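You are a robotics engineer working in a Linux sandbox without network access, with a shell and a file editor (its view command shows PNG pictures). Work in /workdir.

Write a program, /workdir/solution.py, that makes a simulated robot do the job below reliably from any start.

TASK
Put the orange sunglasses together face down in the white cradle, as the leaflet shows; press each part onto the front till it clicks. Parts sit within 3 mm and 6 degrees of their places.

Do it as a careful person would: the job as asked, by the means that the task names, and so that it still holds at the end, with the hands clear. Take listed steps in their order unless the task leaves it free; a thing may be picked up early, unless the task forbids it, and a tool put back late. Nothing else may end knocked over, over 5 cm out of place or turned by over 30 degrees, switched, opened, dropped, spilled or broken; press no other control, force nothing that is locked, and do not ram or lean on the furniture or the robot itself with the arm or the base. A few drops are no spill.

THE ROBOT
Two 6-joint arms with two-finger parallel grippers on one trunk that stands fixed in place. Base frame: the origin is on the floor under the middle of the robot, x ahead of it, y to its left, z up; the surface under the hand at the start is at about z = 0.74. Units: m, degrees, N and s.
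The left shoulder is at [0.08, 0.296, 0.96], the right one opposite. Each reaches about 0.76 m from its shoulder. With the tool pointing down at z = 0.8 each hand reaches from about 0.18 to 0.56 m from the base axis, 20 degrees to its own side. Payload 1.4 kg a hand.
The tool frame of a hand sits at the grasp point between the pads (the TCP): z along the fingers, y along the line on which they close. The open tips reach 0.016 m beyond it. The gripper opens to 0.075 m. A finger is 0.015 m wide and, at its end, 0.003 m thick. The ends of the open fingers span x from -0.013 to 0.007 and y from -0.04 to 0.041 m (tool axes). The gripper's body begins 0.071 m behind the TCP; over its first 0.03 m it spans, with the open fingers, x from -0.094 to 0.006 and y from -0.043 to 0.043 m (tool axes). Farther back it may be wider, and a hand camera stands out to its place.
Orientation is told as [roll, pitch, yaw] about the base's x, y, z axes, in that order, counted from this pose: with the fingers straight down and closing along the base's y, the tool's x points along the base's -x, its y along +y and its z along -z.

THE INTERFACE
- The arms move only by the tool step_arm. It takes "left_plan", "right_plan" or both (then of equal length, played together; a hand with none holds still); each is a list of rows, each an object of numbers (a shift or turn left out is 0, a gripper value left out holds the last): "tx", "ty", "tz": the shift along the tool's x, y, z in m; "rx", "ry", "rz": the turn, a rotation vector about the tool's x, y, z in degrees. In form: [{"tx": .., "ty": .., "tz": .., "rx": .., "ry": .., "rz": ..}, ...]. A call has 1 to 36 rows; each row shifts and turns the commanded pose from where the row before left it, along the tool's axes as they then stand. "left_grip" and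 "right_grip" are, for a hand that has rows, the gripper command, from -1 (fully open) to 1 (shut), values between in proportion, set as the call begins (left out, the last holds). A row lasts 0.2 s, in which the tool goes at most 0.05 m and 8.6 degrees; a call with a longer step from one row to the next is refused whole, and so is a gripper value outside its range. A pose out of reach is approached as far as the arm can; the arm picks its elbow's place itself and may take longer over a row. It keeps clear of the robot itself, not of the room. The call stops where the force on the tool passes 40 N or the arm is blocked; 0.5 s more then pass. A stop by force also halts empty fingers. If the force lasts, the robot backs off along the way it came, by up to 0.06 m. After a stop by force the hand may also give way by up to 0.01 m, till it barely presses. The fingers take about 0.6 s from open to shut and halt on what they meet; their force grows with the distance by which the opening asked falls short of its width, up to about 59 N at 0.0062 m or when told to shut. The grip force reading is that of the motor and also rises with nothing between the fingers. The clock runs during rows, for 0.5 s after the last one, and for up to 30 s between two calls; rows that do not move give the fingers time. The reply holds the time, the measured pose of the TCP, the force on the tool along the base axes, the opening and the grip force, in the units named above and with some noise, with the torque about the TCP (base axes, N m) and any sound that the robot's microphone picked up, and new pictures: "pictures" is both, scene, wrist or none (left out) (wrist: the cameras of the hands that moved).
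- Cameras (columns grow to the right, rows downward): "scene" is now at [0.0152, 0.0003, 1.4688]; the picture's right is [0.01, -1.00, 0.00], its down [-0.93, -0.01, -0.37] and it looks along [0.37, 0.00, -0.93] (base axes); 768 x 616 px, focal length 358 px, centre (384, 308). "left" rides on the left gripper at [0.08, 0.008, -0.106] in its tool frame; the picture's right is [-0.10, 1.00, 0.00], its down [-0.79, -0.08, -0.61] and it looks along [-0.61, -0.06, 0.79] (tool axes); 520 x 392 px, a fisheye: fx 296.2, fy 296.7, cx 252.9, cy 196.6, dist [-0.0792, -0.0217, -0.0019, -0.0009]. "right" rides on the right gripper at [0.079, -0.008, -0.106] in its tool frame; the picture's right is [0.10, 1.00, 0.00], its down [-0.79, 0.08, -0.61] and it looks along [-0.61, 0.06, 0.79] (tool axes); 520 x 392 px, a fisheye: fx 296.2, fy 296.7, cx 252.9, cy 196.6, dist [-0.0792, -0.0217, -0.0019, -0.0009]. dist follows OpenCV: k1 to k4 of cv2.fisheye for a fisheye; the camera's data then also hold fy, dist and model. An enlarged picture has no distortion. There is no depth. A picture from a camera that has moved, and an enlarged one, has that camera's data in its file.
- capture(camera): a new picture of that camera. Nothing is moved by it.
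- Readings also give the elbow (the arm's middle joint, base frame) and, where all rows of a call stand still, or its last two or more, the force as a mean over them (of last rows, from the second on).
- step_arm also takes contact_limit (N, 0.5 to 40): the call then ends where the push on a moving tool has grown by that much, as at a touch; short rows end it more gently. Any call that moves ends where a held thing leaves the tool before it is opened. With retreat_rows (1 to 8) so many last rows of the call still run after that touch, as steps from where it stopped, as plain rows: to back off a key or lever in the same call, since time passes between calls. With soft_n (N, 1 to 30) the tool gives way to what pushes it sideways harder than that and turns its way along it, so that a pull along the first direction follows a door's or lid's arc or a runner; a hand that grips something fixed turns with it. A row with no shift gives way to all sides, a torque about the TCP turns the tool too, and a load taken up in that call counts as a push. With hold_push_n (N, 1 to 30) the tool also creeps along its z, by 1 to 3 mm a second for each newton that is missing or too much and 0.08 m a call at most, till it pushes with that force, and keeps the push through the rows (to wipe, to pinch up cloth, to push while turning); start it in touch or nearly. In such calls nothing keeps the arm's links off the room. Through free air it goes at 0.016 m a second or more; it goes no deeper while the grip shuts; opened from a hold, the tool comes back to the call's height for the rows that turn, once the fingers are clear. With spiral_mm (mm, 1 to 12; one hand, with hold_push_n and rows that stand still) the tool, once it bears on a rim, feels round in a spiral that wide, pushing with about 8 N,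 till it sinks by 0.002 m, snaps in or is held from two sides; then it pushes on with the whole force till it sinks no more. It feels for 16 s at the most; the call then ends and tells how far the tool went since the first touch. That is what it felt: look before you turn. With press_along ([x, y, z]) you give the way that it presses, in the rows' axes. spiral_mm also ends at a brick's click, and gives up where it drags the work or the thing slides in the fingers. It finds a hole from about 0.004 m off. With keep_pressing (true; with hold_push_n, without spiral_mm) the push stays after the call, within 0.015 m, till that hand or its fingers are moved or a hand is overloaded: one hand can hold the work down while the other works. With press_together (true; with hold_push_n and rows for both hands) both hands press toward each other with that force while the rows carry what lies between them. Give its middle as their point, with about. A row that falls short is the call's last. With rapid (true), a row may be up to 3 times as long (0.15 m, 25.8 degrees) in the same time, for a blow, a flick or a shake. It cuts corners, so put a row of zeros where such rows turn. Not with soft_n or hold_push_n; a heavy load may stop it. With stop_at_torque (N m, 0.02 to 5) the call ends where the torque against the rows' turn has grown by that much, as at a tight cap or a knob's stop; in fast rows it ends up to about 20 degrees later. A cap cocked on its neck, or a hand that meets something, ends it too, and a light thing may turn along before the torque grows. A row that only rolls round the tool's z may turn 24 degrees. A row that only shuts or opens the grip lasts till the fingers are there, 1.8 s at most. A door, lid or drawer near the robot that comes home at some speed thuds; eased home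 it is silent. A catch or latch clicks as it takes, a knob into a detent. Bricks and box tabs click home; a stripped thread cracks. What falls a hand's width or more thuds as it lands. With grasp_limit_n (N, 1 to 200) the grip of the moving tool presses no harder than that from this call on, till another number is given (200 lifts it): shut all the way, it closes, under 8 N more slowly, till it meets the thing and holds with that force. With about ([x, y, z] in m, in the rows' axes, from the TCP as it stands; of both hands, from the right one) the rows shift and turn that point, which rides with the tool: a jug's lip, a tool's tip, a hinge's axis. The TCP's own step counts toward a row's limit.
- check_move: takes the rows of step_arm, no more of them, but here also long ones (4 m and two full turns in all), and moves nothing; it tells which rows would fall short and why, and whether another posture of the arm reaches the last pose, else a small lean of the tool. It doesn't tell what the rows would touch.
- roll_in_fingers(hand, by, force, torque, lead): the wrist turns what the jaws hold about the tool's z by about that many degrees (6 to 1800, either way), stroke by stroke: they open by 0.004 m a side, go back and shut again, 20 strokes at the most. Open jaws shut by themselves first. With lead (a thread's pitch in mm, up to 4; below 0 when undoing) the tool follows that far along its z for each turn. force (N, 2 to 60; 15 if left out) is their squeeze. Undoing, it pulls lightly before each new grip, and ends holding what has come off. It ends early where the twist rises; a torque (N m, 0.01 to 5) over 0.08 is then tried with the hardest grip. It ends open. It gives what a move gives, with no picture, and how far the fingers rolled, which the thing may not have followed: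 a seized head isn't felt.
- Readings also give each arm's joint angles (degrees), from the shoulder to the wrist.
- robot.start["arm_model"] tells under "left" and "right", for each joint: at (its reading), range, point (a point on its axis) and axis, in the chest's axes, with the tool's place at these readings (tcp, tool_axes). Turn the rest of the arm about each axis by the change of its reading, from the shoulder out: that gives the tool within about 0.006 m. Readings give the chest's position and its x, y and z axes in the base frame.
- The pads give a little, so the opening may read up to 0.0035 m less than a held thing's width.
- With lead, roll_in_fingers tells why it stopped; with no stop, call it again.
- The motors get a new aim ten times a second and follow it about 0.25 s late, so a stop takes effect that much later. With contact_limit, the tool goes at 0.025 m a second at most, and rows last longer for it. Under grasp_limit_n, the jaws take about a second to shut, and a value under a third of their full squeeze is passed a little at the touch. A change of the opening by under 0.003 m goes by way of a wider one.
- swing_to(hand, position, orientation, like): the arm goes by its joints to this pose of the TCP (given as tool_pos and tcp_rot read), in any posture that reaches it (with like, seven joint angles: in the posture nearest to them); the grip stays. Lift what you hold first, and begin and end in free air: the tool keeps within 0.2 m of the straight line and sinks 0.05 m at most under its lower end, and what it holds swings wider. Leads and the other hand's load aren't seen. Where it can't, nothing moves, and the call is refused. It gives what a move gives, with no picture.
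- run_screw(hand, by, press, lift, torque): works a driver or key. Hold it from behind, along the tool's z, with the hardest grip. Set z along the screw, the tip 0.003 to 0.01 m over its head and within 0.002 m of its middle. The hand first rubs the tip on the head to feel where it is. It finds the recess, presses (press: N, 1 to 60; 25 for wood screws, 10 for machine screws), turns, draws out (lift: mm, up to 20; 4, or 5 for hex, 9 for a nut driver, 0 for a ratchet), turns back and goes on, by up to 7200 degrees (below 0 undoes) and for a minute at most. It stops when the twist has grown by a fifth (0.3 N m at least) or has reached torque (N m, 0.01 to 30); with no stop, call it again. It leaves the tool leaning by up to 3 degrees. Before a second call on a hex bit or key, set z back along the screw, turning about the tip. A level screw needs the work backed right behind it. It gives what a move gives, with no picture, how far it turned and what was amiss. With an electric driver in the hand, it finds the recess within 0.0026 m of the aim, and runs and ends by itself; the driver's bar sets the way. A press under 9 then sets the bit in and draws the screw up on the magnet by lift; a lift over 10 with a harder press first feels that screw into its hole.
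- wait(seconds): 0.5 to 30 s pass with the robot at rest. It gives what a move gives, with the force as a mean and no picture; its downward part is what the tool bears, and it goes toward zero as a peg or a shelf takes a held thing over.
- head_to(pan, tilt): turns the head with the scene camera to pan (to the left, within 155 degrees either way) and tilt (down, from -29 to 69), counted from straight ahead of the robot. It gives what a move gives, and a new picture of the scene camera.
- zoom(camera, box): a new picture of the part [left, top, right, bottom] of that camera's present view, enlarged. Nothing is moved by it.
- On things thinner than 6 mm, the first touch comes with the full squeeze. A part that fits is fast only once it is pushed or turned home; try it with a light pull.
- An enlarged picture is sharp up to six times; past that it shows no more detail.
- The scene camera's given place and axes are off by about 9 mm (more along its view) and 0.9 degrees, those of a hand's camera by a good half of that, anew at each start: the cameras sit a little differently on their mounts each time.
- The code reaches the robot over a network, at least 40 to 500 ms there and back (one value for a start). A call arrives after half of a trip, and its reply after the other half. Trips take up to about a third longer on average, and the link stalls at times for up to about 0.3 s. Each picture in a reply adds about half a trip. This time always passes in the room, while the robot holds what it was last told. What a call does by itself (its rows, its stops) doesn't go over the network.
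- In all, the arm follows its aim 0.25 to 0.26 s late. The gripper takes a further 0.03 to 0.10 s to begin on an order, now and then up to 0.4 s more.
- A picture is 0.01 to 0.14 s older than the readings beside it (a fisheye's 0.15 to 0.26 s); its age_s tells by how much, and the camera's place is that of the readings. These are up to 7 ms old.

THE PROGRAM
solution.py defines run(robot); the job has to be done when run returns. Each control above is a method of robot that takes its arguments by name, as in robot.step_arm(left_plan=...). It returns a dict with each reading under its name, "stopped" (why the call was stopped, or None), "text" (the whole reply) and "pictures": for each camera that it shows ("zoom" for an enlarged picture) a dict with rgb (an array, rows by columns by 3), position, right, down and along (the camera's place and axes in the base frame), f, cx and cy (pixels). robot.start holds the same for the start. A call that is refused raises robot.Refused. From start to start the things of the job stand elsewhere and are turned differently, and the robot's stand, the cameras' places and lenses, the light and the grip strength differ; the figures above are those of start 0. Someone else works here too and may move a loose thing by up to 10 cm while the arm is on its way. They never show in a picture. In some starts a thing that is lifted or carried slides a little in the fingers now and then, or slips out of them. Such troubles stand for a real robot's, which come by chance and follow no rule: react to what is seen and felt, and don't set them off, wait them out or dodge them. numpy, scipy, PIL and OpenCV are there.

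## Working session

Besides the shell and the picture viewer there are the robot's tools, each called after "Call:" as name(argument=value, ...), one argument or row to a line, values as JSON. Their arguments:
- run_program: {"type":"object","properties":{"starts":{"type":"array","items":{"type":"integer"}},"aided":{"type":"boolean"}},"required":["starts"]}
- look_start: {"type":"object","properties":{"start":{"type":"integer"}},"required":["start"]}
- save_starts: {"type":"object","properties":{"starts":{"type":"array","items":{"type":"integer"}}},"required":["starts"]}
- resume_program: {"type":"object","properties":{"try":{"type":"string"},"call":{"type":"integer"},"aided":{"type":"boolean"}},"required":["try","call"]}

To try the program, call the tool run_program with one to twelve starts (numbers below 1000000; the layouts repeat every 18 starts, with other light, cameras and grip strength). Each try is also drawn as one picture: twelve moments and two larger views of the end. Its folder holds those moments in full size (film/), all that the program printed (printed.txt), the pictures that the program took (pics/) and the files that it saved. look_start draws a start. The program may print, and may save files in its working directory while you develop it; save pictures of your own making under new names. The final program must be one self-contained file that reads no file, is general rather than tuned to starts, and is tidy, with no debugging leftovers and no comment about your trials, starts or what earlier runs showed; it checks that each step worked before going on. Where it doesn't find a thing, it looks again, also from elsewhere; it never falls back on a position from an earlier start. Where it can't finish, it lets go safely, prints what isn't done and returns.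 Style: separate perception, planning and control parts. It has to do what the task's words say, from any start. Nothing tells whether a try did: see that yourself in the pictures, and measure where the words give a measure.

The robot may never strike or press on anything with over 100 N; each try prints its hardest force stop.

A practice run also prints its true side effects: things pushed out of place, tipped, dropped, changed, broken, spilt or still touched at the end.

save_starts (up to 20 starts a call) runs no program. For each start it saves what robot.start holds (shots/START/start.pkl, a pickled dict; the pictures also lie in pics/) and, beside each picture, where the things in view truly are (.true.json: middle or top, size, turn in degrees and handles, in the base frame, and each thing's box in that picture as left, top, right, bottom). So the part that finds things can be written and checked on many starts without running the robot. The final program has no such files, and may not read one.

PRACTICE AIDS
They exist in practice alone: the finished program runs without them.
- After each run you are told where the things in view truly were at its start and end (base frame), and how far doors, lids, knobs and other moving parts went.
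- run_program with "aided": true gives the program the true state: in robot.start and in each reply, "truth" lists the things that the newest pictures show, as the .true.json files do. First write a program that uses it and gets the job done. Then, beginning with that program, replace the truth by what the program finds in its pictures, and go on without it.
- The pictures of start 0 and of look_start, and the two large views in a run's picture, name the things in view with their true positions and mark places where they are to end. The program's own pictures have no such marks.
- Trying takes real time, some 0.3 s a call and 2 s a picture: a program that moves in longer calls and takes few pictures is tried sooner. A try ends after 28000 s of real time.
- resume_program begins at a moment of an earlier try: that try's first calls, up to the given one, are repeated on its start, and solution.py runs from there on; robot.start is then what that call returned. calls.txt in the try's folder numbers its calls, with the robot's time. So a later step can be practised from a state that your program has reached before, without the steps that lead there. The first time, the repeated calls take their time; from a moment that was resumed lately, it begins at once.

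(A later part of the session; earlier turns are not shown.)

```bash
cd /workdir; cat src/35_eye.py src/40_chain.py
```

```text
# ======================================================================================
# Perception: measuring with a hand's camera
# ======================================================================================

LEAST_FIELD = 0.075  # a closer look would show the shapes' flaws rather than more detail
FLAT = (0.002, 0.002, 1e-4, 1e-3, 1e-3, 0.03)  # the slack of a thing that can only slide on a plane


def find_shoulder(view, place):
    """How far below its supposed place a temple ends: the grey tang breaks the orange along its near edge."""
    heights = np.arange(0.035, -0.025, -0.0002)
    near = np.sign(inverse(place)[1, 3]) * 0.005
    line = np.c_[np.zeros_like(heights), np.full_like(heights, near), heights]
    tone = view.lookup(view.tone("orange"), view.project(apply(place, line)))
    ends = heights[tone < 0.55 * np.median(tone[:80])]
    return -ends[0] if len(ends) else 0.0


class Work:
    """The cradle and what has been put together in it so far."""

    def __init__(self, cradle):
        self.cradle = cradle
        self.play = np.eye(4)  # how the front lies in the cradle
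        self.done = []  # the steps whose parts are in

    def place_of(self, step):
        return self.cradle @ self.play @ step.seat

    def holds(self, point):
        """Whether a point lies over the cradle."""
        return bool(np.all(np.abs(apply(inverse(self.cradle), point)[:2]) < [0.088, 0.046]))

    def offset(self):
        """How far the ends of the front are from the middle of their play."""
        ends = np.outer(SIDES, [0.06, 0, 0])
        return np.abs(apply(self.play, ends) - ends).max()

    def sights(self, view, place, hidden):
        """Sights of the cradle, the front and its lenses, for the cradle at a pose in the camera's frame."""
        def covering(shapes, mask):
            drawn = np.zeros_like(mask)
            for shape, seat in shapes:
                shape.draw(view, place @ seat, drawn)
            return mask | widened(drawn, view.focal / 150)

        if not self.done:
            return [(CRADLE.shape, view, hidden)]
        glazed = [np.sign(step.seat[0, 3]) for step in self.done if step.kind is LENS]
        front = front_shape([side for side in SIDES if side not in glazed], WALL_Z + 0.5, self.play)
        hidden = covering([(step.kind.shape, self.play @ step.seat) for step in self.done
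                           if step.kind not in (FRONT, LENS)], hidden)
        walls = (CRADLE.shape, view, front.draw(view, place, hidden.copy()))
        if not glazed:
            return [walls, (front, view, hidden)]
        lenses, sockets = glazing_shape(glazed, self.play), Shape(socket_prisms(self.play), "orange", spacing=20)
        return [walls, (front, view, covering([(lenses, np.eye(4))], hidden)),
                (lenses, view, covering([(sockets, np.eye(4))], hidden))]


class Eye:
    """The camera of a hand."""

    def __init__(self, robot, hand):
        self.robot, self.hand = robot, hand
        self.optics = View(robot.start["pictures"][hand.side])
        self.given_mount = inverse(hand.read_tool) @ self.optics.camera
        self.mount = self.given_mount
        self.balance = 1.0

    def capture(self):
        return View(self.robot.capture(camera=self.hand.side)["pictures"][self.hand.side], self.balance)

    def enlarge(self, points, margin):
        """An enlarged picture of points that are given in the base frame."""
        points = apply(inverse(self.camera), points)
        least = LEAST_FIELD * self.optics.focal / np.linalg.norm(points.mean(0))
        box = self.optics.box_around(points, margin, max(least, 80))
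        return View(self.robot.zoom(camera=self.hand.side, box=box)["pictures"]["zoom"], self.balance)

    def balance_colours(self):
        self.balance = self.balance * self.capture().balance()

    @property
    def camera(self):
        return self.hand.tool @ self.mount

    def covered(self, view, load=None):
        """A mask of what the gripper hides, and the load in it."""
        tool = inverse(self.mount)
        mask = finger_shape(self.hand.opening + 0.0005, whole=True).draw(view, tool)
        if load:
            load.kind.whole.draw(view, tool @ load.place, mask)
        return widened(mask, 2 + view.focal / 200)

    def finger_sight(self):
        """An enlarged picture of the fingertips as they stand, with their roots masked."""
        given = inverse(self.given_mount)
        tips = np.array([[0.007, -0.042, 0.016], [0.007, 0.042, 0.016], [0.007, 0.0, -0.024]])
        box = self.optics.box_around(apply(given, tips), 0.012, 80)
        view = View(self.robot.zoom(camera=self.hand.side, box=box)["pictures"]["zoom"])
        roots = np.zeros(view.size[::-1], np.uint8)
        roots[int(view.project(apply(given, tips[2]))[1]):] = 1
        return finger_shape(self.hand.opening), view, roots

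    def calibrate(self, sights, least):
        """Finds how the camera sits on the hand from sights of the fingers; tells whether it did."""
        given = inverse(self.given_mount)
        slack = (0.004,) * 3 + (0.006,) * 3
        first = acquire(sights[:1], given, 0.016, (0,), slack)
        fit = refine(sights, first.place, given, slack, (14, 10, 8, 5, 3, 3, 2))
        note('calib', round(fit.support, 2), tw(given @ inverse(fit.place)))
        if fit.support > least:
            self.mount = inverse(fit.place)
        return fit.support > least

    def learn(self, fit, cradle):
        """Corrects the arm's model by a fit of the cradle."""
        seen = self.camera @ fit.place
        axes = np.kron(np.eye(2), seen[:3, :3])
        spread = np.array([0.003, 0.003, 0.002, 0.005, 0.005, 0.01])
        doubt = np.linalg.inv(fit.information / 10 + np.eye(6)) + np.diag(spread ** 2)
        self.hand.chain.learn(self.hand.angles, seen, cradle, axes @ doubt @ axes.T)

    def locate(self, kind, expected, cradle, span, yaws=(0,)):
        """The pose of a part within span of where it is expected, or None. A big one's size tells its height."""
        points = apply(expected, kind.shape.points)
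        view = self.enlarge(points, span + 0.008)
        hidden = self.covered(view)
        if points[:, 2].max() < cradle[2, 3]:
            hidden |= widened(cradle_top().draw(view, inverse(self.camera) @ cradle), view.focal / 100)
        tilt = np.radians(kind.tilt / 3) if is_tilted(expected) else 0.01
        slack = [0.02, 0.02, 0.0003 if kind in (PAD, TEMPLE) else 0.004, tilt, tilt, 0.02 if kind is TEMPLE else 0.3]
        sights, expected = [(kind.shape, view, hidden)], inverse(self.camera) @ expected
        if span > 0.01:
            fit = acquire_part(kind, sights, expected, span, yaws, slack, level=True)
        else:
            fit = acquire(sights, expected, span, yaws, slack, level=True)
        if kind is TEMPLE:  # its long sides fit anywhere along it, so its two ends are sought far and wide
            slack[2] = 0.004 if span > 0.005 else 0.001
            prior = pose(fit.place[:3, :3], expected[:3, 3]) if is_tilted(self.camera @ fit.place) else expected
            by_ends = refine(sights, fit.place, prior, slack, (48, 32, 16, 8, 5, 3, 3, 2))
            fit = by_ends if by_ends.support > fit.support - 0.035 else fit
        note('locate', round(fit.support, 2), fit.count, pw(self.camera @ fit.place))
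        least = (0.55 if span > 0.01 else 0.45) - 0.11 * (kind is PAD)  # colours fade in the hand's shadow
        return self.camera @ fit.place if fit.support > least and fit.count > 40 else None

    def fit_work(self, view, work, hidden, span, tilt):
        """The fit of the cradle with what is in it or, if that has moved, of its walls alone; or None.

        It corrects the arm's model, too.
        """
        expected = inverse(self.camera) @ work.cradle
        slack = (0.02, 0.02, 0.003 + span / 4, tilt, tilt, 0.2)
        yaws = (0,) if span < 0.02 else (-8, -4, 0, 4, 8)
        best = Fit(expected)
        for count in (3, 1) if work.done else (1,):
            if best.support < 0.7:
                sights = work.sights(view, expected, hidden)[:count]
                rough = acquire(sights[1:] + sights[:1], expected, span, yaws, slack, len(yaws) // 2 + 1).place
                fit = refine(work.sights(view, rough, hidden)[:count], rough, expected, slack, (4, 3, 2, 2))
                best = fit if fit.support > best.support and fit.count > 80 else best
        note(None, self, (round(best.support, 2), tw(inverse(expected) @ best.place)))
        if best.support < 0.55:
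            return None
        self.learn(best, work.cradle)
        return best

    def locate_work(self, work, span=0.012, tilt=0.015):
        """The pose of the front, or of its place in the empty cradle, as this hand sees it; or None."""
        view = self.capture()
        hidden = self.covered(view, self.hand.load)
        fit = self.fit_work(view, work, hidden, span, tilt)
        if fit is None or not work.done:
            return fit and self.camera @ fit.place
        sights = work.sights(view, fit.place, hidden)
        walls = refine(sights[:1], fit.place, fit.place, (0.002, 0.002, 0.001, 0.005, 0.005, 0.03), (4, 3, 2))
        front = refine(sights[1:], walls.place, walls.place, FLAT, (6, 4, 3, 2))
        if front.support < 0.5:
            front = acquire(sights[1:], walls.place, 0.02, (-8, -4, 0, 4, 8), FLAT, level=True)
        note(None, self, (*self.swells, round(walls.support, 2), round(front.support, 2)))
        if front.support < 0.5:
            return None
        place = front.place @ work.play
        work.play = levelled(inverse(walls.place) @ place)
        return self.camera @ place

    def inspect_front(self, work):
        """The fits, in the cradle's frame, of the front if it lies flat and if it may lean; or None."""
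        view = self.enlarge(apply(work.cradle, CRADLE.shape.points), 0.008)
        hidden = self.covered(view)
        cradle = self.fit_work(view, work, hidden, 0.012, 0.02)
        if cradle is None:
            return None
        sights = [(front_shape(above=WALL_Z + 0.5), view, hidden)]
        flat = acquire(sights, cradle.place, 0.008, (0,), FLAT, level=True)
        leaning = refine(sights, flat.place, flat.place, (0.003, 0.003, 0.003, 0.1, 0.1, 0.05))
        for fit in (flat, leaning):
            fit.place = inverse(cradle.place) @ fit.place
        return flat, leaning

    def apart(self, kind, first, second):
        """How far apart two poses of a thing, given in the tool's frame, look across the line of sight."""
        first, second = (apply(inverse(self.mount) @ place, kind.shape.points) for place in (first, second))
        return np.linalg.norm(unit(second) * np.linalg.norm(first, axis=1)[:, None] - first, axis=1).mean()

    def measure_load(self, load, slide, swivel):
        """The fit, in the tool's frame, of the part in the fingers, which may have moved by about so much."""
        shape = load.kind.shape
        view = self.enlarge(apply(self.hand.tool @ load.place, shape.points[shape.points[:, 2] < 0.06]), 0.012)
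        sights, expected = [(shape, view, self.covered(view))], inverse(self.mount) @ load.place
        if load.kind is TEMPLE:
            expected = expected @ shift(z=-find_shoulder(view, expected))
        fit = refine(sights, expected, expected, load.slack(slide, swivel), (12, 8, 5, 3, 3, 2))
        for span, slack in ((0.008, load.slack(slide, swivel)), (0.015, load.slack([0.005] * 3, 0.2))):
            if fit.support < 0.7:
                moved = acquire(sights, expected, span, (0,), slack, keep=1)
                fit = moved if moved.support > fit.support + 0.15 else fit
        fit.place = self.mount @ fit.place
        return fit

# ======================================================================================
# Planning: the arm's kinematics
# ======================================================================================

JOINTS = [0, 1, 3, 4, 5, 6]  # the third of the seven readings is a dummy
JOINT_MARGIN, LEAST_ELBOW_BEND, EASY_ELBOW_BEND = 3.0, 22.0, 58.0
FARTHEST = 0.76


class Chain:
    """Forward and inverse kinematics of one arm, for many postures at a time.

    Its errors are what the hand camera has shown so far: an offset of each joint (radians)
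    and a level shift between the arm and the scene camera (metres).
    """

    def __init__(self, start, side):
        model = start["arm_model"][side]
        chest = pose(np.array(start["chest axes"]).T, start["chest position"])
        self.zero = np.array(model["at"])[JOINTS]
        self.limits = np.array(model["range"])[JOINTS].T + [[JOINT_MARGIN], [-JOINT_MARGIN]]
        self.limits[0, 2] = LEAST_ELBOW_BEND
        self.points = apply(chest, np.array(model["point"])[JOINTS])
        self.axes = unit(np.array(model["axis"])[JOINTS] @ chest[:3, :3].T)
        tool = chest @ pose(np.array(model["tool_axes"]).T, model["tcp"])
        self.tool = pose(Rotation.from_matrix(tool[:3, :3]).as_matrix(), tool[:3, 3])
        self.errors = np.zeros(8)
        self.doubt = np.diag(np.r_[np.radians([1, 1, 1.5, 3, 3, 3]), 0.015, 0.015] ** 2)

    def forward(self, angles, as_read=False):
        """Tool poses, and their twists per radian of each joint, for rows of joint angles."""
        angles = np.atleast_2d(angles)
        errors = self.errors * (not as_read)
        link = np.tile(shift(*errors[6:]), (len(angles), 1, 1))
        axes, points = [], []
        for axis, point, change in zip(self.axes, self.points, (np.radians(angles - self.zero) + errors[:6]).T):
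            axes.append(link[:, :3, :3] @ axis)
            points.append(link[:, :3, :3] @ point + link[:, :3, 3])
            joint = np.tile(np.eye(4), (len(angles), 1, 1))
            joint[:, :3, :3] = Rotation.from_rotvec(change[:, None] * axis).as_matrix()
            joint[:, :3, 3] = point - joint[:, :3, :3] @ point
            link = link @ joint
        tools = link @ self.tool
        axes, points = np.stack(axes, 1), np.stack(points, 1)
        jacobians = np.concatenate([np.cross(axes, tools[:, None, :3, 3] - points), axes], 2)
        return tools, jacobians.transpose(0, 2, 1)

    def solve(self, goals):
        """Joint angles for tool poses, and whether each pose is reached."""
        goals = np.reshape(goals, (-1, 4, 4))
        outward = goals[:, :2, 3] - self.points[0, :2]
        bearing = np.degrees(np.arctan2(outward[:, 1], outward[:, 0]))
        heading = np.degrees(np.arctan2(-goals[:, 0, 1], goals[:, 1, 1]))
        angles = np.tile([0.0, 35, 95, 45, 90, 0], (len(goals), 1))
        angles[:, [0, 5]] = np.c_[bearing, wrap(bearing - heading)] * self.axes[0, 2]
        angles, reached = np.clip(angles, *self.limits), np.zeros(len(goals), bool)
        active = np.flatnonzero(np.linalg.norm(outward, axis=1) < FARTHEST)
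        for _ in range(30):
            if len(active) == 0:
                break
            tools, jacobians = self.forward(angles[active])
            turns = Rotation.from_matrix(goals[active, :3, :3] @ tools[:, :3, :3].transpose(0, 2, 1)).as_rotvec()
            errors = np.c_[goals[active, :3, 3] - tools[:, :3, 3], turns]
            transposed = jacobians.transpose(0, 2, 1)
            steps = np.linalg.solve(transposed @ jacobians + 2e-5 * np.eye(6), transposed @ errors[..., None])
            steps = np.degrees(steps[..., 0])
            steps *= np.minimum(1, 20 / (np.abs(steps).max(1, keepdims=True) + 1e-9))
            angles[active] = np.clip(angles[active] + steps, *self.limits)
            reached[active] = np.abs(errors).max(1) < 3e-4
            active = active[~reached[active]]
        return angles, reached

    def correction(self, angles):
        """What turns the tool's pose as read into its true pose, near this posture."""
        return self.forward(angles)[0][0] @ inverse(self.forward(angles, as_read=True)[0][0])

    def learn(self, angles, seen, known, spread):
        """Updates the errors from a thing seen at one pose that is known, within spread, at another."""
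        (tool,), (jacobian,) = self.forward(angles)
        jacobian[:3] += np.cross(jacobian[3:].T, seen[:3, 3] - tool[:3, 3]).T
        slopes = np.c_[jacobian, np.eye(6)[:, :2]]
        miss = np.r_[known[:3, 3] - seen[:3, 3], rotation_vector(known @ inverse(seen))]
        expected = slopes @ self.doubt @ slopes.T + spread
        expected += np.diag(np.maximum(miss ** 2 / 4 - np.diag(expected), 0) * 20)  # disbelieves outliers
        gain = self.doubt @ slopes.T @ np.linalg.inv(expected)
        self.errors = self.errors + gain @ miss
        self.doubt = self.doubt - gain @ slopes @ self.doubt + np.diag([0.003] * 6 + [0.001] * 2) ** 2
```

```bash
cd /workdir; cat src/45_plan.py src/50_hand.py
```

```text
# ======================================================================================
# Planning: grips and routes
# ======================================================================================

DOWN = pose([[0, -1, 0], [-1, 0, 0], [0, 0, -1]])  # the tool over a part, its camera toward the part's -y
FINGER_CORNER = np.array([0.007, 0.0, 0.016])  # the lowest corner of a leaning fingertip
CAMERA = np.array([0.08, 0.0, -0.106])  # roughly, in the tool's frame
CLUTTER_Z = TABLE_Z + 0.04  # all but the temples and the leaflet lie under this height
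LIFT, HIGH_LIFT = 0.028, 0.11
FULL_OPENING = 0.0752
STOP_COST = 18.0  # of setting a part down to grip it anew, in degrees of strain


class Step:
    """A part to put in (lengths given in millimetres).

    It has a seat on the front, a depth by which it goes in, a height at which it hangs free of
    all, and a move from its seat (as seen from the hand) after which it would stand on something
    firm, with the leeway that it has there.
    """

    def __init__(self, kind, seat, depth, hover, beside=None, leeway=1.5):
        self.kind, self.seat, self.beside = kind, shift(*np.array(seat) * MM), beside
        self.depth, self.hover, self.leeway = depth * MM, hover * MM, leeway * MM
        self.name = {1: "right ", 0: "", -1: "left "}[np.sign(seat[0])] + kind.name


STEPS = [Step(FRONT, (0, 0, 0), WALL_Z, 7, turn("z", 5)),
         *[Step(LENS, (side * LENS_X, 0, LEDGE_Z), FACE_Z - LEDGE_Z, 14) for side in SIDES],
         Step(PAD, (0, 11.5, FACE_Z), PEG, 11, shift(0.004)),
         Step(BAR, (0, 26, FACE_Z), PEG, 16, shift(0, 0.007)),
         *[Step(TEMPLE, (-side * 67.5, 15, SOCKET_Z), TANG, 14, shift(-side * 0.005, -0.034, (WALL_Z - SOCKET_Z) * MM), 3)
           for side in SIDES]]


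class Grip:
    """A way to hold a part: the tool's pose in the part's frame, and the openings (given in millimetres).

    The fingers lean away from the hand's camera, and may roll to one side. Not every grip leaves
    room to put the part in its seat; the others serve to fetch it.
    """

    def __init__(self, heading, lean, forward, height, width=0, clearance=0, roll=0, fits_seat=True, reach=45, slant=0):
        self.heading, self.lean, self.slant = heading, lean, slant + max(lean, -2 * lean) + 2 * abs(roll)
        self.fits_seat, self.reach = fits_seat and not roll and lean >= 0, reach * MM
        height += abs(roll) / 8 + max(0, -lean) / 5
        self.width, self.opening = width * MM, (width + 2 * clearance) * MM
        self.tool = (turn("z", heading) @ shift(0, forward * MM, height * MM) @ DOWN
                     @ turn("x", roll) @ turn("y", -lean) @ shift(*-FINGER_CORNER))
        self.standoff = self.tool @ shift(z=-self.reach)

    def is_like(self, other):
        return (self.heading, self.width) == (other.heading, other.width)


def grips_of(kind, lean):
    """The grips on a kind of part at one lean."""
    sin, cos = np.sin(np.radians(lean)), np.cos(np.radians(lean))
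    rolls = (0,) if lean % 10 else (0, 12, -12)
    if kind is FRONT and 0 <= lean <= 25:  # by the bridge, through the rims
        return [Grip(heading, lean, 0.15 * lean - 7, 0.7, 21.5, 6) for heading in (0, 180)]
    if kind is LENS and lean <= 25:  # by its long edges, or by its ends
        return ([Grip(heading, lean, 0.1 * lean - 7.5, 1.2, 40.7, 6) for heading in (90, -90)]
                + [Grip(heading, lean, 0.1 * lean - 7.5, 1.2, 51.7, 6, fits_seat=False) for heading in (0, 180)])
    if kind is PAD and lean <= 40:  # by its body, short of the legs, or by the ends of these
        return ([Grip(0, lean, 9 * sin / cos - 4, 3.5, 12.9, 7, roll) for roll in rolls]
                + [Grip(180, lean, min(0.36 * lean - 13.5, -7), 3.5, 12.9, 8, roll) for roll in rolls]
                + [Grip(heading, lean, 7 * sin / cos + forward, 3.5, 21.6, 6, 0, False, slant=12)
                   for heading, forward in ((0, -25.5), (180, 11.5)) if lean >= 0])
    if kind is BAR and lean <= 40:  # beside its middle, where the nose pad leaves room, or by an end
        return ([Grip(heading, lean, 9 + 9.5 * sin / cos, 3.5, 9, 7) for heading in (90, -90)]
                + [Grip(heading, lean, -26, 3.5, 9, 7, roll, False) for heading in (90, -90) for roll in rolls]
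                + [Grip(heading, lean, 28, 3.5, 9, 7, 0, False) for heading in (90, -90) if lean <= 10])
    if kind is TEMPLE and lean >= 10:  # as low as its hook allows
        return [Grip(0, lean, 8 * sin - 7 * cos, 74 - 7 * sin - 8 * cos, 5, 13, reach=85)]
    return []


class Load:
    """A part in the fingers: its pose in the tool's frame, how it was taken, and the opening that holds it."""

    def __init__(self, kind, place, grip, width):
        self.kind, self.place, self.grip, self.width = kind, place, grip, width
        self.gauged = False  # whether a touch has shown how far it reaches out of the fingers

    def squared(self):
        """The pose with the part's flat sides laid against the pads."""
        if self.kind in (FRONT, LENS):
            return self.place
        ideal, pinch = inverse(self.grip.tool), self.grip.tool @ shift(*FINGER_CORNER)
        off = to_twist(shift(*-FINGER_CORNER) @ self.place @ pinch) * [1, 0, 1, 0, 1, 0]
        return shift(*FINGER_CORNER) @ from_twist(off) @ shift(*-FINGER_CORNER) @ ideal

    def slack(self, slide, swivel):
        """How the part may move, along and about its own axes: flat sides keep lying against the pads."""
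        if self.kind in (FRONT, LENS):
            return np.r_[slide, swivel, swivel, 0.05]
        if self.kind is TEMPLE:  # a swivel looks like a slide, and is told from it by touch
            return np.array([0.001, 0.0002, 0.002, 0.002, 0.015, 0.005])
        across = np.abs(self.grip.tool[:3, 1]) > 0.7
        return np.r_[np.where(across, 0.001, slide), np.where(across, swivel, [0.015, 0.015, 0.03])]

    def raise_foot(self, rise, camera):
        """Corrects the pose along a camera's ray, so that the part rises. A temple swivels between the pads."""
        ray = unit(self.place[:3, 3] - camera[:3, 3])
        by = ray * rise / (ray @ self.place[:3, 2])
        swivel = (by @ self.place[:3, 1]) / self.grip.tool[2, 3] * (self.kind is TEMPLE)
        self.place = shift(*by) @ self.place @ turn("x", np.degrees(swivel))

    def box(self):
        points = apply(self.place, self.kind.whole.points)
        return np.array([points.min(0), points.max(0)])


def hand_boxes(opening):
    """Boxes round the fingertips, the fingers, the body, the wrist and the camera (tool frame)."""
    half = opening / 2
    return [np.array(box) for box in (
        [[-0.015, -half - 0.005, 0.005], [0.008, half + 0.005, 0.016]],
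        [[-0.035, -half - 0.010, -0.015], [0.008, half + 0.010, 0.005]],
        [[-0.054, -half - 0.018, -0.035], [0.008, half + 0.018, -0.015]],
        [[-0.075, -half - 0.027, -0.065], [0.008, half + 0.027, -0.035]],
        [[-0.096, -0.046, -0.280], [0.012, 0.046, -0.065]],
        [[0.012, -0.025, -0.135], [0.105, 0.025, -0.088]])]


def corners_at(tools, boxes):
    """For each pose of the tool, where the corners of its boxes are."""
    corners = np.array([[x, y, z] for box in boxes for x in box[:, 0] for y in box[:, 1] for z in box[:, 2]])
    return corners @ tools[:, :3, :3].transpose(0, 2, 1) + tools[:, None, :3, 3]


def leaflet_points(foot):
    across, up = np.meshgrid(np.linspace(-0.5, 0.5, 22), np.linspace(0, 1, 15))
    points = np.stack([across * LEAFLET_WIDTH, up * LEAFLET_DEPTH / 2, up * LEAFLET_HEIGHT], -1)
    return apply(foot, points.reshape(-1, 3))


def gap_to(obstacles, tools, boxes):
    """For each pose of the tool, the least distance from its boxes to the obstacles' points."""
    gaps = np.ones(len(tools))
    if len(obstacles):
        local = ((obstacles[None] - tools[:, None, :3, 3]) @ tools[:, :3, :3]).astype(np.float32)
        for low, high in np.float32(boxes):
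            outside = np.maximum(np.maximum(low - local, local - high), 0)
            gaps = np.minimum(gaps, np.sqrt(np.einsum("tpc,tpc->tp", outside, outside).min(1)))
    return gaps


def clears_body(chain, angles, boxes):
    """For each posture, whether the boxes keep off the plate that the arms stand on, and off the shoulders."""
    x, y, z = np.moveaxis(corners_at(chain.forward(angles, as_read=True)[0], boxes), -1, 0)
    plate = (x < 0.168) & (z < 0.848)
    shoulder = (np.hypot(np.maximum(x - 0.08, 0), np.abs(y) - 0.296) < 0.056 - 0.25 * np.abs(z - 0.965)) & (z < 1.04)
    return ~np.any(plate | shoulder, 1)


def is_blinded(tools):
    """For each pose of the tool, whether the top of that plate lies between its camera and its fingertips."""
    sight = np.linspace(CAMERA, [0.025, 0, 0.03], 12)
    x, _, z = np.moveaxis(corners_at(tools, np.stack([sight, sight], 1)), -1, 0)
    return np.any((x < 0.172) & (z < 0.882), 1)


def height_to_spare(tools, boxes):
    """How far the boxes keep over the low things, but for a cone round each end of the way."""
    paths = corners_at(tools, boxes)
    floor = np.full(paths.shape[:2], CLUTTER_Z + 0.012)
    for end in (paths[0], paths[-1]):
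        away = np.linalg.norm(paths[..., :2] - end[:, :2], axis=2)
        floor = np.minimum(floor, end[:, 2] - 0.003 + 1.2 * np.maximum(away - 0.015, 0))
    return (paths[..., 2] - floor).min()


def between(postures, step):
    """Postures along straight lines through the given ones, at most step degrees apart."""
    legs = [np.linspace(a, b, int(np.abs(b - a).max() / step) + 2)[1:] for a, b in zip(postures, postures[1:])]
    return np.vstack([postures[0], *legs])


def plan_route(chain, start, goal, boxes, obstacles):
    """The lowest way from one posture to another that keeps clear of everything, or None."""
    def detour(part, shoulder, elbow):
        return np.clip(start + part * (goal - start) + [0, -shoulder, elbow, shoulder - elbow, 0, 0], *chain.limits)

    routes = [[start, goal]] + [[start, detour(ease, shoulder, elbow), detour(1 - ease, shoulder, elbow), goal]
                                for shoulder, elbow in DETOURS for ease in (0.15, 0.0)]
    ends = gap_to(obstacles, chain.forward([start, goal])[0], boxes)
    for wanted in (0.03, 0.012):
        for route in routes:
            postures = between(route, 2.0)
            tools = chain.forward(postures)[0]
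            from_ends = np.linalg.norm(tools[:, None, :3, 3] - tools[[0, -1], :3, 3], axis=2)
            needed = np.minimum(wanted, (0.7 * ends + 0.3 * from_ends).min(1))
            if (height_to_spare(tools, boxes) >= 0 and np.all(gap_to(obstacles, tools, boxes) >= needed)
                    and np.all(clears_body(chain, postures, boxes) | (from_ends.min(1) < 0.02))):
                return route
    return None


DETOURS = sorted(((shoulder, elbow) for shoulder in (2, 5, 8, 12, 18, 26, 36, 48) for elbow in (-12, 0, 10, 22, 36, 52)),
                 key=lambda item: item[0] + 0.3 * abs(item[1] - 0.5 * item[0]))


def strain_of(chain, tools, opening, obstacles):
    """How awkward each pose of the tool is for the arm, in degrees; infinite where it won't do.

    A nearly straight elbow counts as awkward, as the arm then stops less exactly.
    """
    flat = tools.reshape(-1, 4, 4)
    angles, reached = chain.solve(flat)
    spare = np.minimum(angles - chain.limits[0], chain.limits[1] - angles).min(1)
    strain = np.maximum(0, 8 - spare) + 0.7 * np.maximum(0, EASY_ELBOW_BEND - angles[:, 2]) + 100 * is_blinded(flat)
    boxes = hand_boxes(opening)
    if reached.any():
        reached[reached] = (gap_to(obstacles, flat[reached], boxes) > 0.01) & clears_body(chain, angles[reached], boxes)
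    return np.where(reached, strain, np.inf).reshape(tools.shape[:-2])


def crowding(clutter, tools, openings):
    """For each pose of the tool, how deep the low things reach into the wedge of its fingers or its line of sight."""
    local = (clutter - tools[..., None, :3, 3]) @ tools[..., :3, :3]
    x, y, z = np.moveaxis(local, -1, 0)
    back = FINGER_CORNER[2] - z
    depths = [back, 0.007 - x, 0.73 * (x + 0.004 + 0.94 * back), openings[:, None] / 2 + 0.003 + 0.27 * back - np.abs(y)]
    off_sight = np.linalg.norm(np.cross(local - [0, 0, 0.01], unit(CAMERA - [0, 0, 0.01])), axis=-1)
    return np.max(np.maximum(np.min(depths, 0) + 0.003, (0.005 - off_sight) / 2), -1, initial=0)


class Transfer:
    """A hand and a grip that take a part from its source to its seat, or to a stop on the way."""

    def __init__(self, hand, grip, source, stop, cost):
        self.hand, self.grip, self.source, self.stop, self.cost = hand, grip, source, stop, cost


def easiest_transfer(hands, kind, source, seat, stops, obstacles, clutter, failed):
    """The first of the easiest series of up to three transfers, or None. What keeps failing is shunned."""
    grips = [grip for lean in range(-15, 60, 5) for grip in grips_of(kind, lean)]
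    flips = [turn("z", flip) for flip in range(0, 360, kind.period)]
    places = np.array([[place @ flip for flip in flips] for place in (source, seat, *stops)])
    tools = places[:, :, None] @ np.array([grip.tool for grip in grips])
    tools = np.stack([tools, raised(tools, LIFT), tools @ shift(z=-grips[0].reach)])
    strains = np.array([strain_of(hand.chain, tools, grips[0].opening, obstacles).max(0) for hand in hands])
    strains += [0.5 * grip.slant for grip in grips]  # by hand, place, flip and grip
    crowded = crowding(clutter, tools[0, 0], np.array([grip.opening for grip in grips]))
    strains[:, 0] += np.minimum(crowded / MM * 8, 100)
    strains[:, 0] += [[[25 * sum(tried.hand is hand and tried.grip.is_like(grip) for tried in failed[1:])
                        for grip in grips]] for hand in hands]
    strains[:, 1] = np.where([grip.fits_seat for grip in grips], 2.5 * strains[:, 1], np.inf)
    costs = 0.4 * (strains.min(2)[:, :, None] + strains[:, None, :, 0])  # by hand, from, to and grip
    legs = costs.min((0, 3))
    onward = legs[:, 1] + STOP_COST
    onward = np.minimum(onward, (legs + onward).min(1) + STOP_COST)
    onward[:2] = np.inf, 0
    totals = costs[:, 0] + onward[:, None]
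    hand, stop, grip = np.unravel_index(np.argmin(totals), totals.shape)
    if not np.isfinite(totals.min()):
        return None
    return Transfer(hands[hand], grips[grip], places[0, np.argmin(strains[hand, 0, :, grip])],
                    None if stop == 1 else places[stop, 0], totals.min())


def plan_transfer(hands, kind, source, seat, spots, obstacles, clutter, failed):
    """The way to take a part to its seat: directly if that is easy, else by a free spot of the table."""
    direct = easiest_transfer(hands, kind, source, seat, [], obstacles, clutter, failed)
    if direct and direct.cost < STOP_COST + 5 or kind is TEMPLE:
        return direct
    stops = [shift(*spot) @ turn("z", yaw) @ shift(*-kind.shape.middle[:2])
             for spot in spots for yaw in range(0, kind.period, 30)]
    return easiest_transfer(hands, kind, source, seat, stops, obstacles, clutter, failed)


def plan_viewpoint(chain, point, obstacles, headings=(0, 25, -25, 50, -50, 90, -90)):
    """A pose of the tool from which its camera sees a point past the open fingertips, or None."""
    outward = point[:2] - chain.points[0, :2]
    bearing = np.degrees(np.arctan2(outward[1], outward[0]))
    tools = np.array([shift(*point) @ turn("z", bearing - 90 + heading) @ DOWN @ turn("y", -lean) @ shift(-0.01, 0, -back)
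                      for lean in range(0, 45, 10) for back in (0.085, 0.135, 0.185) for heading in headings])
    usable = strain_of(chain, tools, FULL_OPENING + 0.03, obstacles) < 100
    return tools[np.argmax(usable)] if usable.any() else None


def plan_touch(hands, front, opening, obstacles):
    """The hand and the pose of its tool that most easily set a fingertip on each lens, or None."""
    grips = [Grip(0, lean, -5, LEDGE_Z + 4) for lean in range(0, 45, 5)]
    tools = np.array([front @ grip.tool for grip in grips])
    strains = np.array([strain_of(hand.chain, np.stack([tools, raised(tools, HIGH_LIFT)]), opening, obstacles).max(0)
                        for hand in hands]) + [0.5 * grip.slant for grip in grips]
    hand, grip = np.unravel_index(np.argmin(strains), strains.shape)
    return (hands[hand], tools[grip]) if np.isfinite(strains.min()) else None

# ======================================================================================
# Control: one arm with its gripper
# ======================================================================================

STILL = {"tz": 0.0}
SWING = np.array([1.4, 0, 0, 0, 1.4, 1.4])  # takes up the play and friction of the joints that a lift leaves alone
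TOUCH_LAG, TOUCH_FORCE = 0.002, 6.0  # a tool that trails its aim so far, or bears so much, rests on something


class Trouble(Exception):
    """A step did not work out; the job looks again and retries."""


class Unseen(Trouble):
    """The cradle was not made out in a picture."""


class Link:
    """Passes calls on to the robot, and counts the parts that it hears click in and pop out."""

    def __init__(self, robot):
        self.robot, self.start, self.clicks, self.pops = robot, robot.start, 0, 0

    @property
    def fastened(self):
        return self.clicks - self.pops

    def __getattr__(self, name):
        def call(**arguments):
            try:
                reply = getattr(self.robot, name)(**arguments)
            except self.robot.Refused as refusal:
                raise Trouble(f"{name} was refused: {refusal}") from refusal
            heard = " ".join(line for line in reply["text"].splitlines() if line.startswith("heard"))
            self.clicks += heard.count("snap") + heard.count("click")
            self.pops += heard.count("pop")
            if 'pop' in heard: note('POP')
            return reply

        return call


def row_between(start, end):
    step = inverse(start) @ end
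    return dict(zip(("tx", "ty", "tz", "rx", "ry", "rz"),
                    map(float, np.r_[step[:3, 3], np.degrees(rotation_vector(step))])))


def rows_between(start, end, step):
    """Rows along a straight line, each at most step metres long."""
    twist = to_twist(inverse(start) @ end)
    count = int(max(np.linalg.norm(twist[:3]) / step, np.linalg.norm(twist[3:]) / (3 * step))) + 1
    places = [start @ from_twist(twist * part) for part in np.linspace(0, 1, count + 1)]
    return [row_between(a, b) for a, b in zip(places, places[1:])]


class Hand:
    """Moves one tool. Poses are true ones, as far as the chain's errors are known."""

    def __init__(self, robot, side):
        self.robot, self.side = robot, side
        self.chain = Chain(robot.start, side)
        self.reply = robot.start
        self.eye = Eye(robot, self)
        self.load = None
        self.bound_for = None  # after a descent, where the tool would read if nothing held it back

    def reading(self, name):
        return self.reply[f"{self.side}_{name}"]

    @property
    def angles(self):
        return np.array(self.reading("joint angles"))[JOINTS]

    @property
    def opening(self):
        return self.reading("opening")

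    @property
    def read_tool(self):
        rotation = Rotation.from_euler("xyz", self.reading("tcp_rot"), degrees=True).as_matrix()
        return pose(rotation @ np.diag([-1.0, 1.0, -1.0]), self.reading("tool_pos"))

    @property
    def tool(self):
        return self.chain.correction(self.angles) @ self.read_tool

    @property
    def tip_height(self):
        half = self.opening / 2 + 0.002
        return apply(self.tool, [[x, y, 0.016] for x in (-0.004, 0.007) for y in (-half, half)])[:, 2].min()

    @property
    def origin(self):
        """The pose, as read, from which the next rows count."""
        return self.read_tool if self.bound_for is None else self.bound_for

    @property
    def lag(self):
        return self.read_tool[2, 3] - self.origin[2, 3]

    def as_read(self, goal):
        return inverse(self.chain.correction(self.chain.solve(goal)[0])) @ goal

    def play(self, rows, opening=None, **options):
        """Runs rows; it is trouble if the robot stops them or the load gets lost."""
        if opening is not None:
            options[f"{self.side}_grip"] = float(np.clip(1 - 2 * opening / FULL_OPENING, -1, 1))
        if any(row is not STILL for row in rows):
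            self.bound_for = None
        for first in range(0, len(rows), 36):
            self.reply = self.robot.step_arm(**{f"{self.side}_plan": rows[first:first + 36]}, **options)
            if self.load and self.opening < max(self.load.width - 0.003, 0.4 * self.load.width):
                lost, self.load = self.load, None
                raise Trouble(f"the {lost.kind.name} slipped out of the fingers")
            if "out of reach" in self.reply["text"]:
                raise Trouble(f"the {self.side} hand fell short")
            if self.reply["stopped"]:
                raise Trouble(f"the {self.side} hand was stopped: {self.reply['stopped']}")

    def follow(self, route, opening=None):
        """Goes through postures."""
        tools = self.chain.forward(between(route, 3.5), as_read=True)[0]
        rows = [row for a, b in zip(tools, tools[1:]) for row in rows_between(a, b, 0.045)]
        self.play(rows + [STILL] * 2, opening)

    def glide(self, goal, step=0.008):
        """Goes along a straight line."""
        self.play(rows_between(self.origin, self.as_read(goal), step) + [STILL] * 2)

    def swoop(self, aim, run_up, way=UP, step=0.004):
        """Comes in on a pose briskly and from the same side in every joint, so that friction repeats."""
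        top = shift(*way * run_up) @ aim
        angles = self.chain.solve(top)[0]
        here, aside = self.chain.forward(np.vstack([angles, angles + SWING]), as_read=True)[0]
        start, top, end = self.origin, self.as_read(top), self.as_read(aim)
        aside = top @ inverse(here) @ aside
        out = shift(*way * max(0.0, way @ (top - start)[:3, 3])) @ start
        self.play(rows_between(start, out, 0.012) + rows_between(out, aside, 0.02) + [STILL]
                  + rows_between(aside, top, 0.02) + [STILL]
                  + rows_between(top, end, step) + [STILL] * 2)
        short = (self.read_tool - end)[2, 3]
        if short > TOUCH_LAG and self.reading("ft_force")[2] > TOUCH_FORCE:
            self.bound_for = raised(self.read_tool, -short)

    def aim_for(self, goal, gain):
        """A pose that makes up for that part of the present miss of a goal."""
        return self.tool @ from_twist(gain * to_twist(inverse(self.tool) @ goal))

    def is_at(self, goal, sideways=0.0016, in_height=0.0016):
        miss = (self.tool - goal)[:3, 3]
        return np.linalg.norm(miss[:2]) < sideways and abs(miss[2]) < in_height

    def settle(self, goal):
        """Comes down on a goal till the readings agree with it."""
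        for gain in (1.0, 1.0, 0.7, 0.6):
            self.swoop(self.aim_for(goal, gain), 0.014)
            if self.is_at(goal):
                break

    def push(self, motion):
        """Goes on by a small motion in the base frame. What holds the tool back is pressed the harder for it."""
        start = self.origin
        sent = self.chain.correction(self.angles) @ start
        end = self.as_read(motion @ sent) @ inverse(self.as_read(sent)) @ start
        self.play(rows_between(start, end, 0.0025) + [STILL] * 2)
        self.bound_for = end

    def descend(self, distance):
        self.push(shift(z=-distance))

    def land(self, gap):
        """Goes down till it rests on what is thought to lie so far below; tells whether it does."""
        for distance in [gap + 0.0035] + [0.0025] * 6:
            self.descend(distance)
            note('land', round(self.lag * 1e3, 1), self.reading('ft_force'))
            if self.lag > TOUCH_LAG:
                return True
        return False

    def press(self, force, travel):
        """Presses down ever harder till something clicks, or the force or the travel is used up; tells which."""
        floor, clicks = self.read_tool[2, 3] - travel, self.robot.clicks
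        while (self.robot.clicks == clicks and self.reading("ft_force")[2] < force and self.lag < force / 1200
               and self.read_tool[2, 3] > floor):
            self.descend(0.004)
            note('press', round(self.lag * 1e3, 1), self.reading('ft_force'), self.robot.clicks - clicks)
        return self.robot.clicks > clicks

    def shut(self, force):
        self.play([STILL] * 8, 0.0, grasp_limit_n=force)

    def open_to(self, opening):
        self.play([STILL] * 4, opening)

    def release(self):
        """Takes the pressure off, lets go of the load and draws back."""
        if self.lag > TOUCH_LAG:
            self.glide(self.tool)
        load, self.load = self.load, None
        self.open_to(load.width + (0.02 if load.kind is TEMPLE else 0.007))
        self.glide(self.tool @ shift(z=-load.grip.reach) if load.kind is TEMPLE else raised(self.tool, LIFT))
```

```bash
cd /workdir; sed -n 1,280p src/60_job.py
```

```text
# ======================================================================================
# Control: getting about over the table
# ======================================================================================

MOST_SLIDES = 4
ASKEW = 0.0017  # a front that lies so far off rests on the cradle's wall


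class Bench:
    """The hands and the table, with what is known to stand on it."""

    def __init__(self, robot):
        self.hands = [Hand(robot, side) for side in ("left", "right")]
        self.parks = {hand: hand.chain.solve(shift(0.22, side * 0.5, 0.96) @ turn("z", -90) @ DOWN)[0][0]
                      for hand, side in zip(self.hands, SIDES)}
        self.scene = Scene(robot)
        self.work = None
        self.loose_temples = []
        self.busy = None  # the hand that is out over the table

    def obstacles(self, but=None):
        """Points on the tall things."""
        temples = self.loose_temples + [self.work.place_of(step) for step in self.work.done if step.kind is TEMPLE]
        clouds = [apply(place, TEMPLE.shape.points[::20]) for place in temples
                  if but is None or np.linalg.norm(place[:3, 3] - but[:3, 3]) > 0.03]
        return np.vstack([leaflet_points(self.scene.leaflet), *clouds])

    def clutter(self, kind, place):
        """Points on the tops of the low things round a part: what the head sees, and the cradle's edge."""
        seen = self.scene.clutter(kind, place)
        return seen if self.work.holds(place[:3, 3]) else np.vstack([seen, apply(self.work.cradle, cradle_top().points)])

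    def move(self, hand, angles, opening=None):
        boxes = hand_boxes(max(opening or 0, hand.opening)) + ([hand.load.box()] if hand.load else [])
        route = plan_route(hand.chain, hand.angles, angles, boxes, self.obstacles())
        if route is None:
            raise Trouble(f"the {hand.side} hand has no free way")
        hand.follow(route, opening)

    def park(self):
        if self.busy:
            self.move(self.busy, self.parks[self.busy])
            self.busy = None

    def travel(self, hand, goal, opening=None):
        if self.busy is not hand:
            self.park()
        self.busy = hand
        self.move(hand, hand.chain.solve(goal)[0][0], opening)

    def view(self, hand, point):
        viewpoint = plan_viewpoint(hand.chain, point, self.obstacles())
        if viewpoint is None:
            raise Trouble(f"the {hand.side} hand has no place to look from")
        self.travel(hand, viewpoint, FULL_OPENING)

    def view_work(self, hand):
        self.view(hand, self.work.cradle[:3, 3])

    def look_round(self, first=0):
        """Clears the view and looks at the table with the head in one pose after another."""
        self.park()
        for pan, tilt in np.roll(HEAD_POSES, -first, 0).tolist():
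            self.scene.look(pan, tilt)
            yield self.scene

    def calibrate(self, hand):
        """Looks at the fingers against bare table, in one place after another."""
        for tries, point in enumerate(self.scene.free_spots(0.055, 3) + [self.work.cradle[:3, 3]]):
            with suppress(Trouble):
                self.view(hand, point)
                sights = []
                for opening in (FULL_OPENING, 0.038, 0.012):
                    hand.open_to(opening)
                    sights.append(hand.eye.finger_sight())
                if hand.eye.calibrate(sights, 0.85 - 0.08 * tries):
                    return
        raise Trouble(f"the {hand.side} camera doesn't make out its fingers")

    def survey(self):
        """Learns where the fixed and the tall things are, and how the arms and cameras err."""
        for hand in self.hands:
            hand.follow([hand.angles, self.parks[hand]])
        cradles = []
        for scene in self.look_round():
            cradles = cradles or scene.find(CRADLE)
            self.loose_temples = max(self.loose_temples, scene.find(TEMPLE, 2), key=len)
            if cradles and scene.leaflet is not None and len(self.loose_temples) == 2:
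                break
        if not cradles or self.scene.leaflet is None:
            raise Trouble("the cradle or the leaflet is not to be seen")
        self.work = Work(cradles[0])
        note('cradle', pw(self.work.cradle))
        for hand in self.hands[::-1]:
            self.calibrate(hand)
            self.view_work(hand)
            hand.eye.balance_colours()
            seen = [hand.eye.locate_work(self.work, span, tilt) for span, tilt in ((0.05, 0.06), (0.012, 0.03))]
            if seen[-1] is None:
                raise Trouble(f"the {hand.side} camera doesn't find the cradle")
            note('cradle', pw(seen[-1]), np.round(hand.chain.errors * np.r_[[57.3] * 6, 1e3, 1e3], 1))

    def recentre(self, hand):
        """Checks that the work lies between the cradle's walls, and slides it back if it doesn't."""
        for tries in range(MOST_SLIDES + 1):
            self.view_work(hand)
            seen = any(hand.eye.locate_work(self.work, span) is not None for span in (0.012, 0.03))
            note('check', tw(self.work.play)[[0, 1, 5]], seen)
            if seen and self.work.offset() < ASKEW:
                return
            if seen and tries < MOST_SLIDES:
                self.slide_work()
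            hand = self.busy if seen else self.hands[self.hands[0] is hand]
        raise Trouble("the front isn't seen to lie between the cradle's walls")

    def slide_work(self):
        """Sets a fingertip on each lens and steers the work toward the middle of the cradle."""
        work, opening = self.work, 0.036
        planned = plan_touch(self.hands, work.cradle @ work.play, opening, self.obstacles())
        if planned is None:
            raise Trouble("the lenses are out of reach")
        hand, touch = planned
        self.travel(hand, raised(touch, HIGH_LIFT), opening)
        hand.glide(raised(touch, LIFT))
        hand.settle(raised(touch, 0.007))
        hand.land(hand.tool[2, 3] - touch[2, 3])
        for _ in range(7):
            if hand.eye.locate_work(work) is None or work.offset() < 0.0008:
                break
            if hand.lag < TOUCH_LAG + 0.001:
                hand.descend(0.0015)
            hand.push(work.cradle @ inverse(work.play) @ inverse(work.cradle))
            note('slide', tw(work.play)[[0, 1, 5]], round(hand.lag * 1e3, 1), hand.reading('ft_force')[2])
        hand.glide(raised(hand.tool, HIGH_LIFT))

    def find_loose(self, kind, failures):
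        """The pose of the next part of a kind. After a failure it may lie askew in the cradle."""
        def ignore(point):
            fitted = [middle_of(kind, self.work.place_of(step)) for step in self.work.done if step.kind is kind]
            return self.scene.in_line(point, fitted) or self.work.holds(point) and not failures

        def wanted(kind):
            return sum(step.kind is kind for step in STEPS if step not in self.work.done)

        for looks, scene in enumerate(self.look_round(failures // 2)):
            found = scene.find(kind, wanted(kind), ignore, 4 + 2 * looks)
            if kind is TEMPLE:
                self.loose_temples = found or self.loose_temples
            elif not all(scene.shows(TEMPLE, place) for place in self.loose_temples):
                self.loose_temples = scene.find(TEMPLE, wanted(TEMPLE), self.work.holds) or self.loose_temples
                note('temples moved', [pw(place) for place in self.loose_temples])
            note('found', [pw(place) for place in found])
            if found:
                return max(found, key=lambda place: (self.work.holds(place[:3, 3]), place[1, 3]))
        raise Trouble(f"no {kind.name} is to be seen")


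# ======================================================================================
# Control: handling one part
# ======================================================================================

GRIP_FORCE, TEMPLE_GRIP_FORCE, PRESS_FORCE = 40, 55, 24
RUN_UP_TOP, MOUTH = 0.026, 0.0025  # heights over a seat and over its rim
FIRST_DEPTH = 0.0065  # a part is sent no deeper till it is seen to have gone in
BLOCKED_LAG = 0.009  # fingers that stop so far short stand on something
FLEX = 0.0005  # how the hand gives way to a touch
LEADS = {FRONT: 0.0004, TEMPLE: -0.0004}  # an upright hand drifts back as it sinks, a leaning one skids ahead
DEEPEST_GRIP = 0.0036  # of a flat part, beyond the plan
GRIP_TOLERANCES = {FRONT: (0.002, 0.001), LENS: (0.002, 0.001), PAD: (0.0016, 0.0016), BAR: (0.0016, 0.0016),
                   TEMPLE: (0.0022, 0.0025)}  # sideways and in height
NUDGES = [(0, 0), (0, 0), (0, 1), (0, -1), (0, 0), (1, 0), (-1, 0), (0, 2), (0, -2)]  # millimetres


class Handling:
    """One hand taking one part to its seat."""

    def __init__(self, bench, step, transfer):
        self.bench, self.work, self.step, self.kind = bench, bench.work, step, step.kind
        self.hand, self.grip, self.source = transfer.hand, transfer.grip, transfer.source
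        self.seat = self.work.place_of(step)  # as the hand last saw it
        self.clicks_before = self.hand.robot.clicks
        self.taken_from = None  # the arm's posture and the part's pose, as read, when it was gripped

    # ---- taking it up and putting it down

    def locate(self, span, yaws=(0,)):
        """Sees the part anew where it stands."""
        seen = self.hand.eye.locate(self.kind, self.source, self.work.cradle, span, yaws)
        if seen is None:
            raise Trouble(f"the {self.kind.name} is not where it was")
        note('seen', tw(inverse(seen @ self.grip.tool) @ self.hand.tool))
        self.source = seen if is_tilted(seen) else raised(levelled(seen), seen[2, 3])
        return seen

    def spot(self):
        """Finds the part from the standoff, at whichever height it turns out to rest."""
        guess, yaws = self.source, (0,) if self.kind is TEMPLE else (-8, -4, 0, 4, 8)
        heights = [self.seat[2, 3]] if self.work.holds(guess[:3, 3]) else self.kind.rests
        heights = heights + [guess[2, 3]] * int(is_tilted(guess))
        for height in sorted(heights, key=lambda rest: abs(rest - guess[2, 3])):
            self.source = self.bench.scene.at_height(self.kind, guess, height)
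            with suppress(Trouble):
                return self.locate(0.025, yaws)
        raise Trouble(f"the {self.kind.name} is not where it was")

    def sound(self):
        """Touches the table round a part that is too small to show its height."""
        hand = self.hand
        if not hand.land(hand.tip_height - TABLE_Z - 0.002):
            raise Trouble("the fingers don't reach the table")
        self.source = raised(levelled(self.source), hand.tip_height + FLEX)
        note('sounded', round((self.source[2, 3] - TABLE_Z) * 1e3, 1))
        return self.locate(0.006)

    def close_in(self, goal):
        """Comes in on a pose round the part: from above, or along the fingers if it is a temple."""
        self.hand.swoop(goal, *((self.grip.reach, -goal[:3, 2], 0.008) if self.kind is TEMPLE else (0.028,)))
        if self.hand.lag > BLOCKED_LAG:
            raise Trouble(f"something keeps the fingers from the {self.kind.name}")

    def straddle(self):
        """Brings the open fingers round the part; gives its pose."""
        hand, grip, upright = self.hand, self.grip, self.kind is TEMPLE
        self.bench.travel(hand, self.source @ grip.standoff, grip.opening)
        place = self.spot()
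        hand.settle(place @ grip.standoff if upright else raised(place @ grip.tool, 0.015))
        place = self.locate(0.006)
        if self.kind is PAD and not self.work.holds(place[:3, 3]):
            self.close_in(raised(place @ grip.tool, 0.002))
            place = self.sound()
        for _ in range(3):
            self.close_in(place @ grip.tool)
            place = self.locate(0.004)
            if hand.is_at(place @ grip.tool, *GRIP_TOLERANCES[self.kind]):
                break
        return place

    def grasp(self):
        hand = self.hand
        place = self.straddle()
        hand.shut(TEMPLE_GRIP_FORCE if self.kind is TEMPLE else GRIP_FORCE)
        if abs(hand.opening + 0.0007 - self.grip.width) > 0.0035:
            raise Trouble(f"the fingers missed the {self.kind.name}")
        hand.load = Load(self.kind, inverse(hand.tool) @ place, self.grip, hand.opening)
        self.taken_from = hand.angles, hand.read_tool @ hand.load.place
        hand.load.place = hand.load.squared()

    def pick(self):
        self.grasp()
        self.bench.loose_temples = [other for other in self.bench.loose_temples if self.kind is not TEMPLE
                                    or np.linalg.norm((other - self.source)[:3, 3]) > 0.04]
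        self.hand.glide(raised(self.hand.tool, LIFT))
        if is_tilted(self.source):
            self.follow_load(swivel=0.1, least=0.0)
        else:
            self.follow_load((0.002, 0.002, 0.002 if self.kind is LENS else 0.0005), 0.015, 0.0)

    def follow_load(self, slide=(0.002, 0.002, 0.002), swivel=0.04, least=0.001):
        """Looks at the part in the fingers, and takes its new pose if it has slid by more than the least."""
        load, eye = self.hand.load, self.hand.eye
        fit = eye.measure_load(load, slide, swivel)
        slid = eye.apart(self.kind, load.place, fit.place)
        note('load', round(fit.support, 2), round(slid * 1e3, 1), load.width, tw(inverse(load.place) @ fit.place), tw(load.grip.tool @ fit.place))
        if fit.support < 0.5:
            raise Trouble(f"the {self.kind.name} doesn't sit in the fingers as it should")
        if self.kind is TEMPLE:
            slide, load.place = (inverse(load.place) @ fit.place)[2, 3], fit.place
            if load.gauged:  # light touches swivel it, but don't slide it
                load.raise_foot(-slide, eye.mount)
        elif slid >= least:
            load.place, load.gauged = fit.place, False

    def set_down(self, place):
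        hand = self.hand
        self.bench.travel(hand, raised(place @ inverse(hand.load.place), LIFT))
        hand.settle(raised(place @ inverse(hand.load.place), 0.006 + TANG * MM * (self.kind is TEMPLE)))
        hand.land(self.hand.tool[2, 3] - (place @ inverse(hand.load.place))[2, 3])
        hand.release()
```

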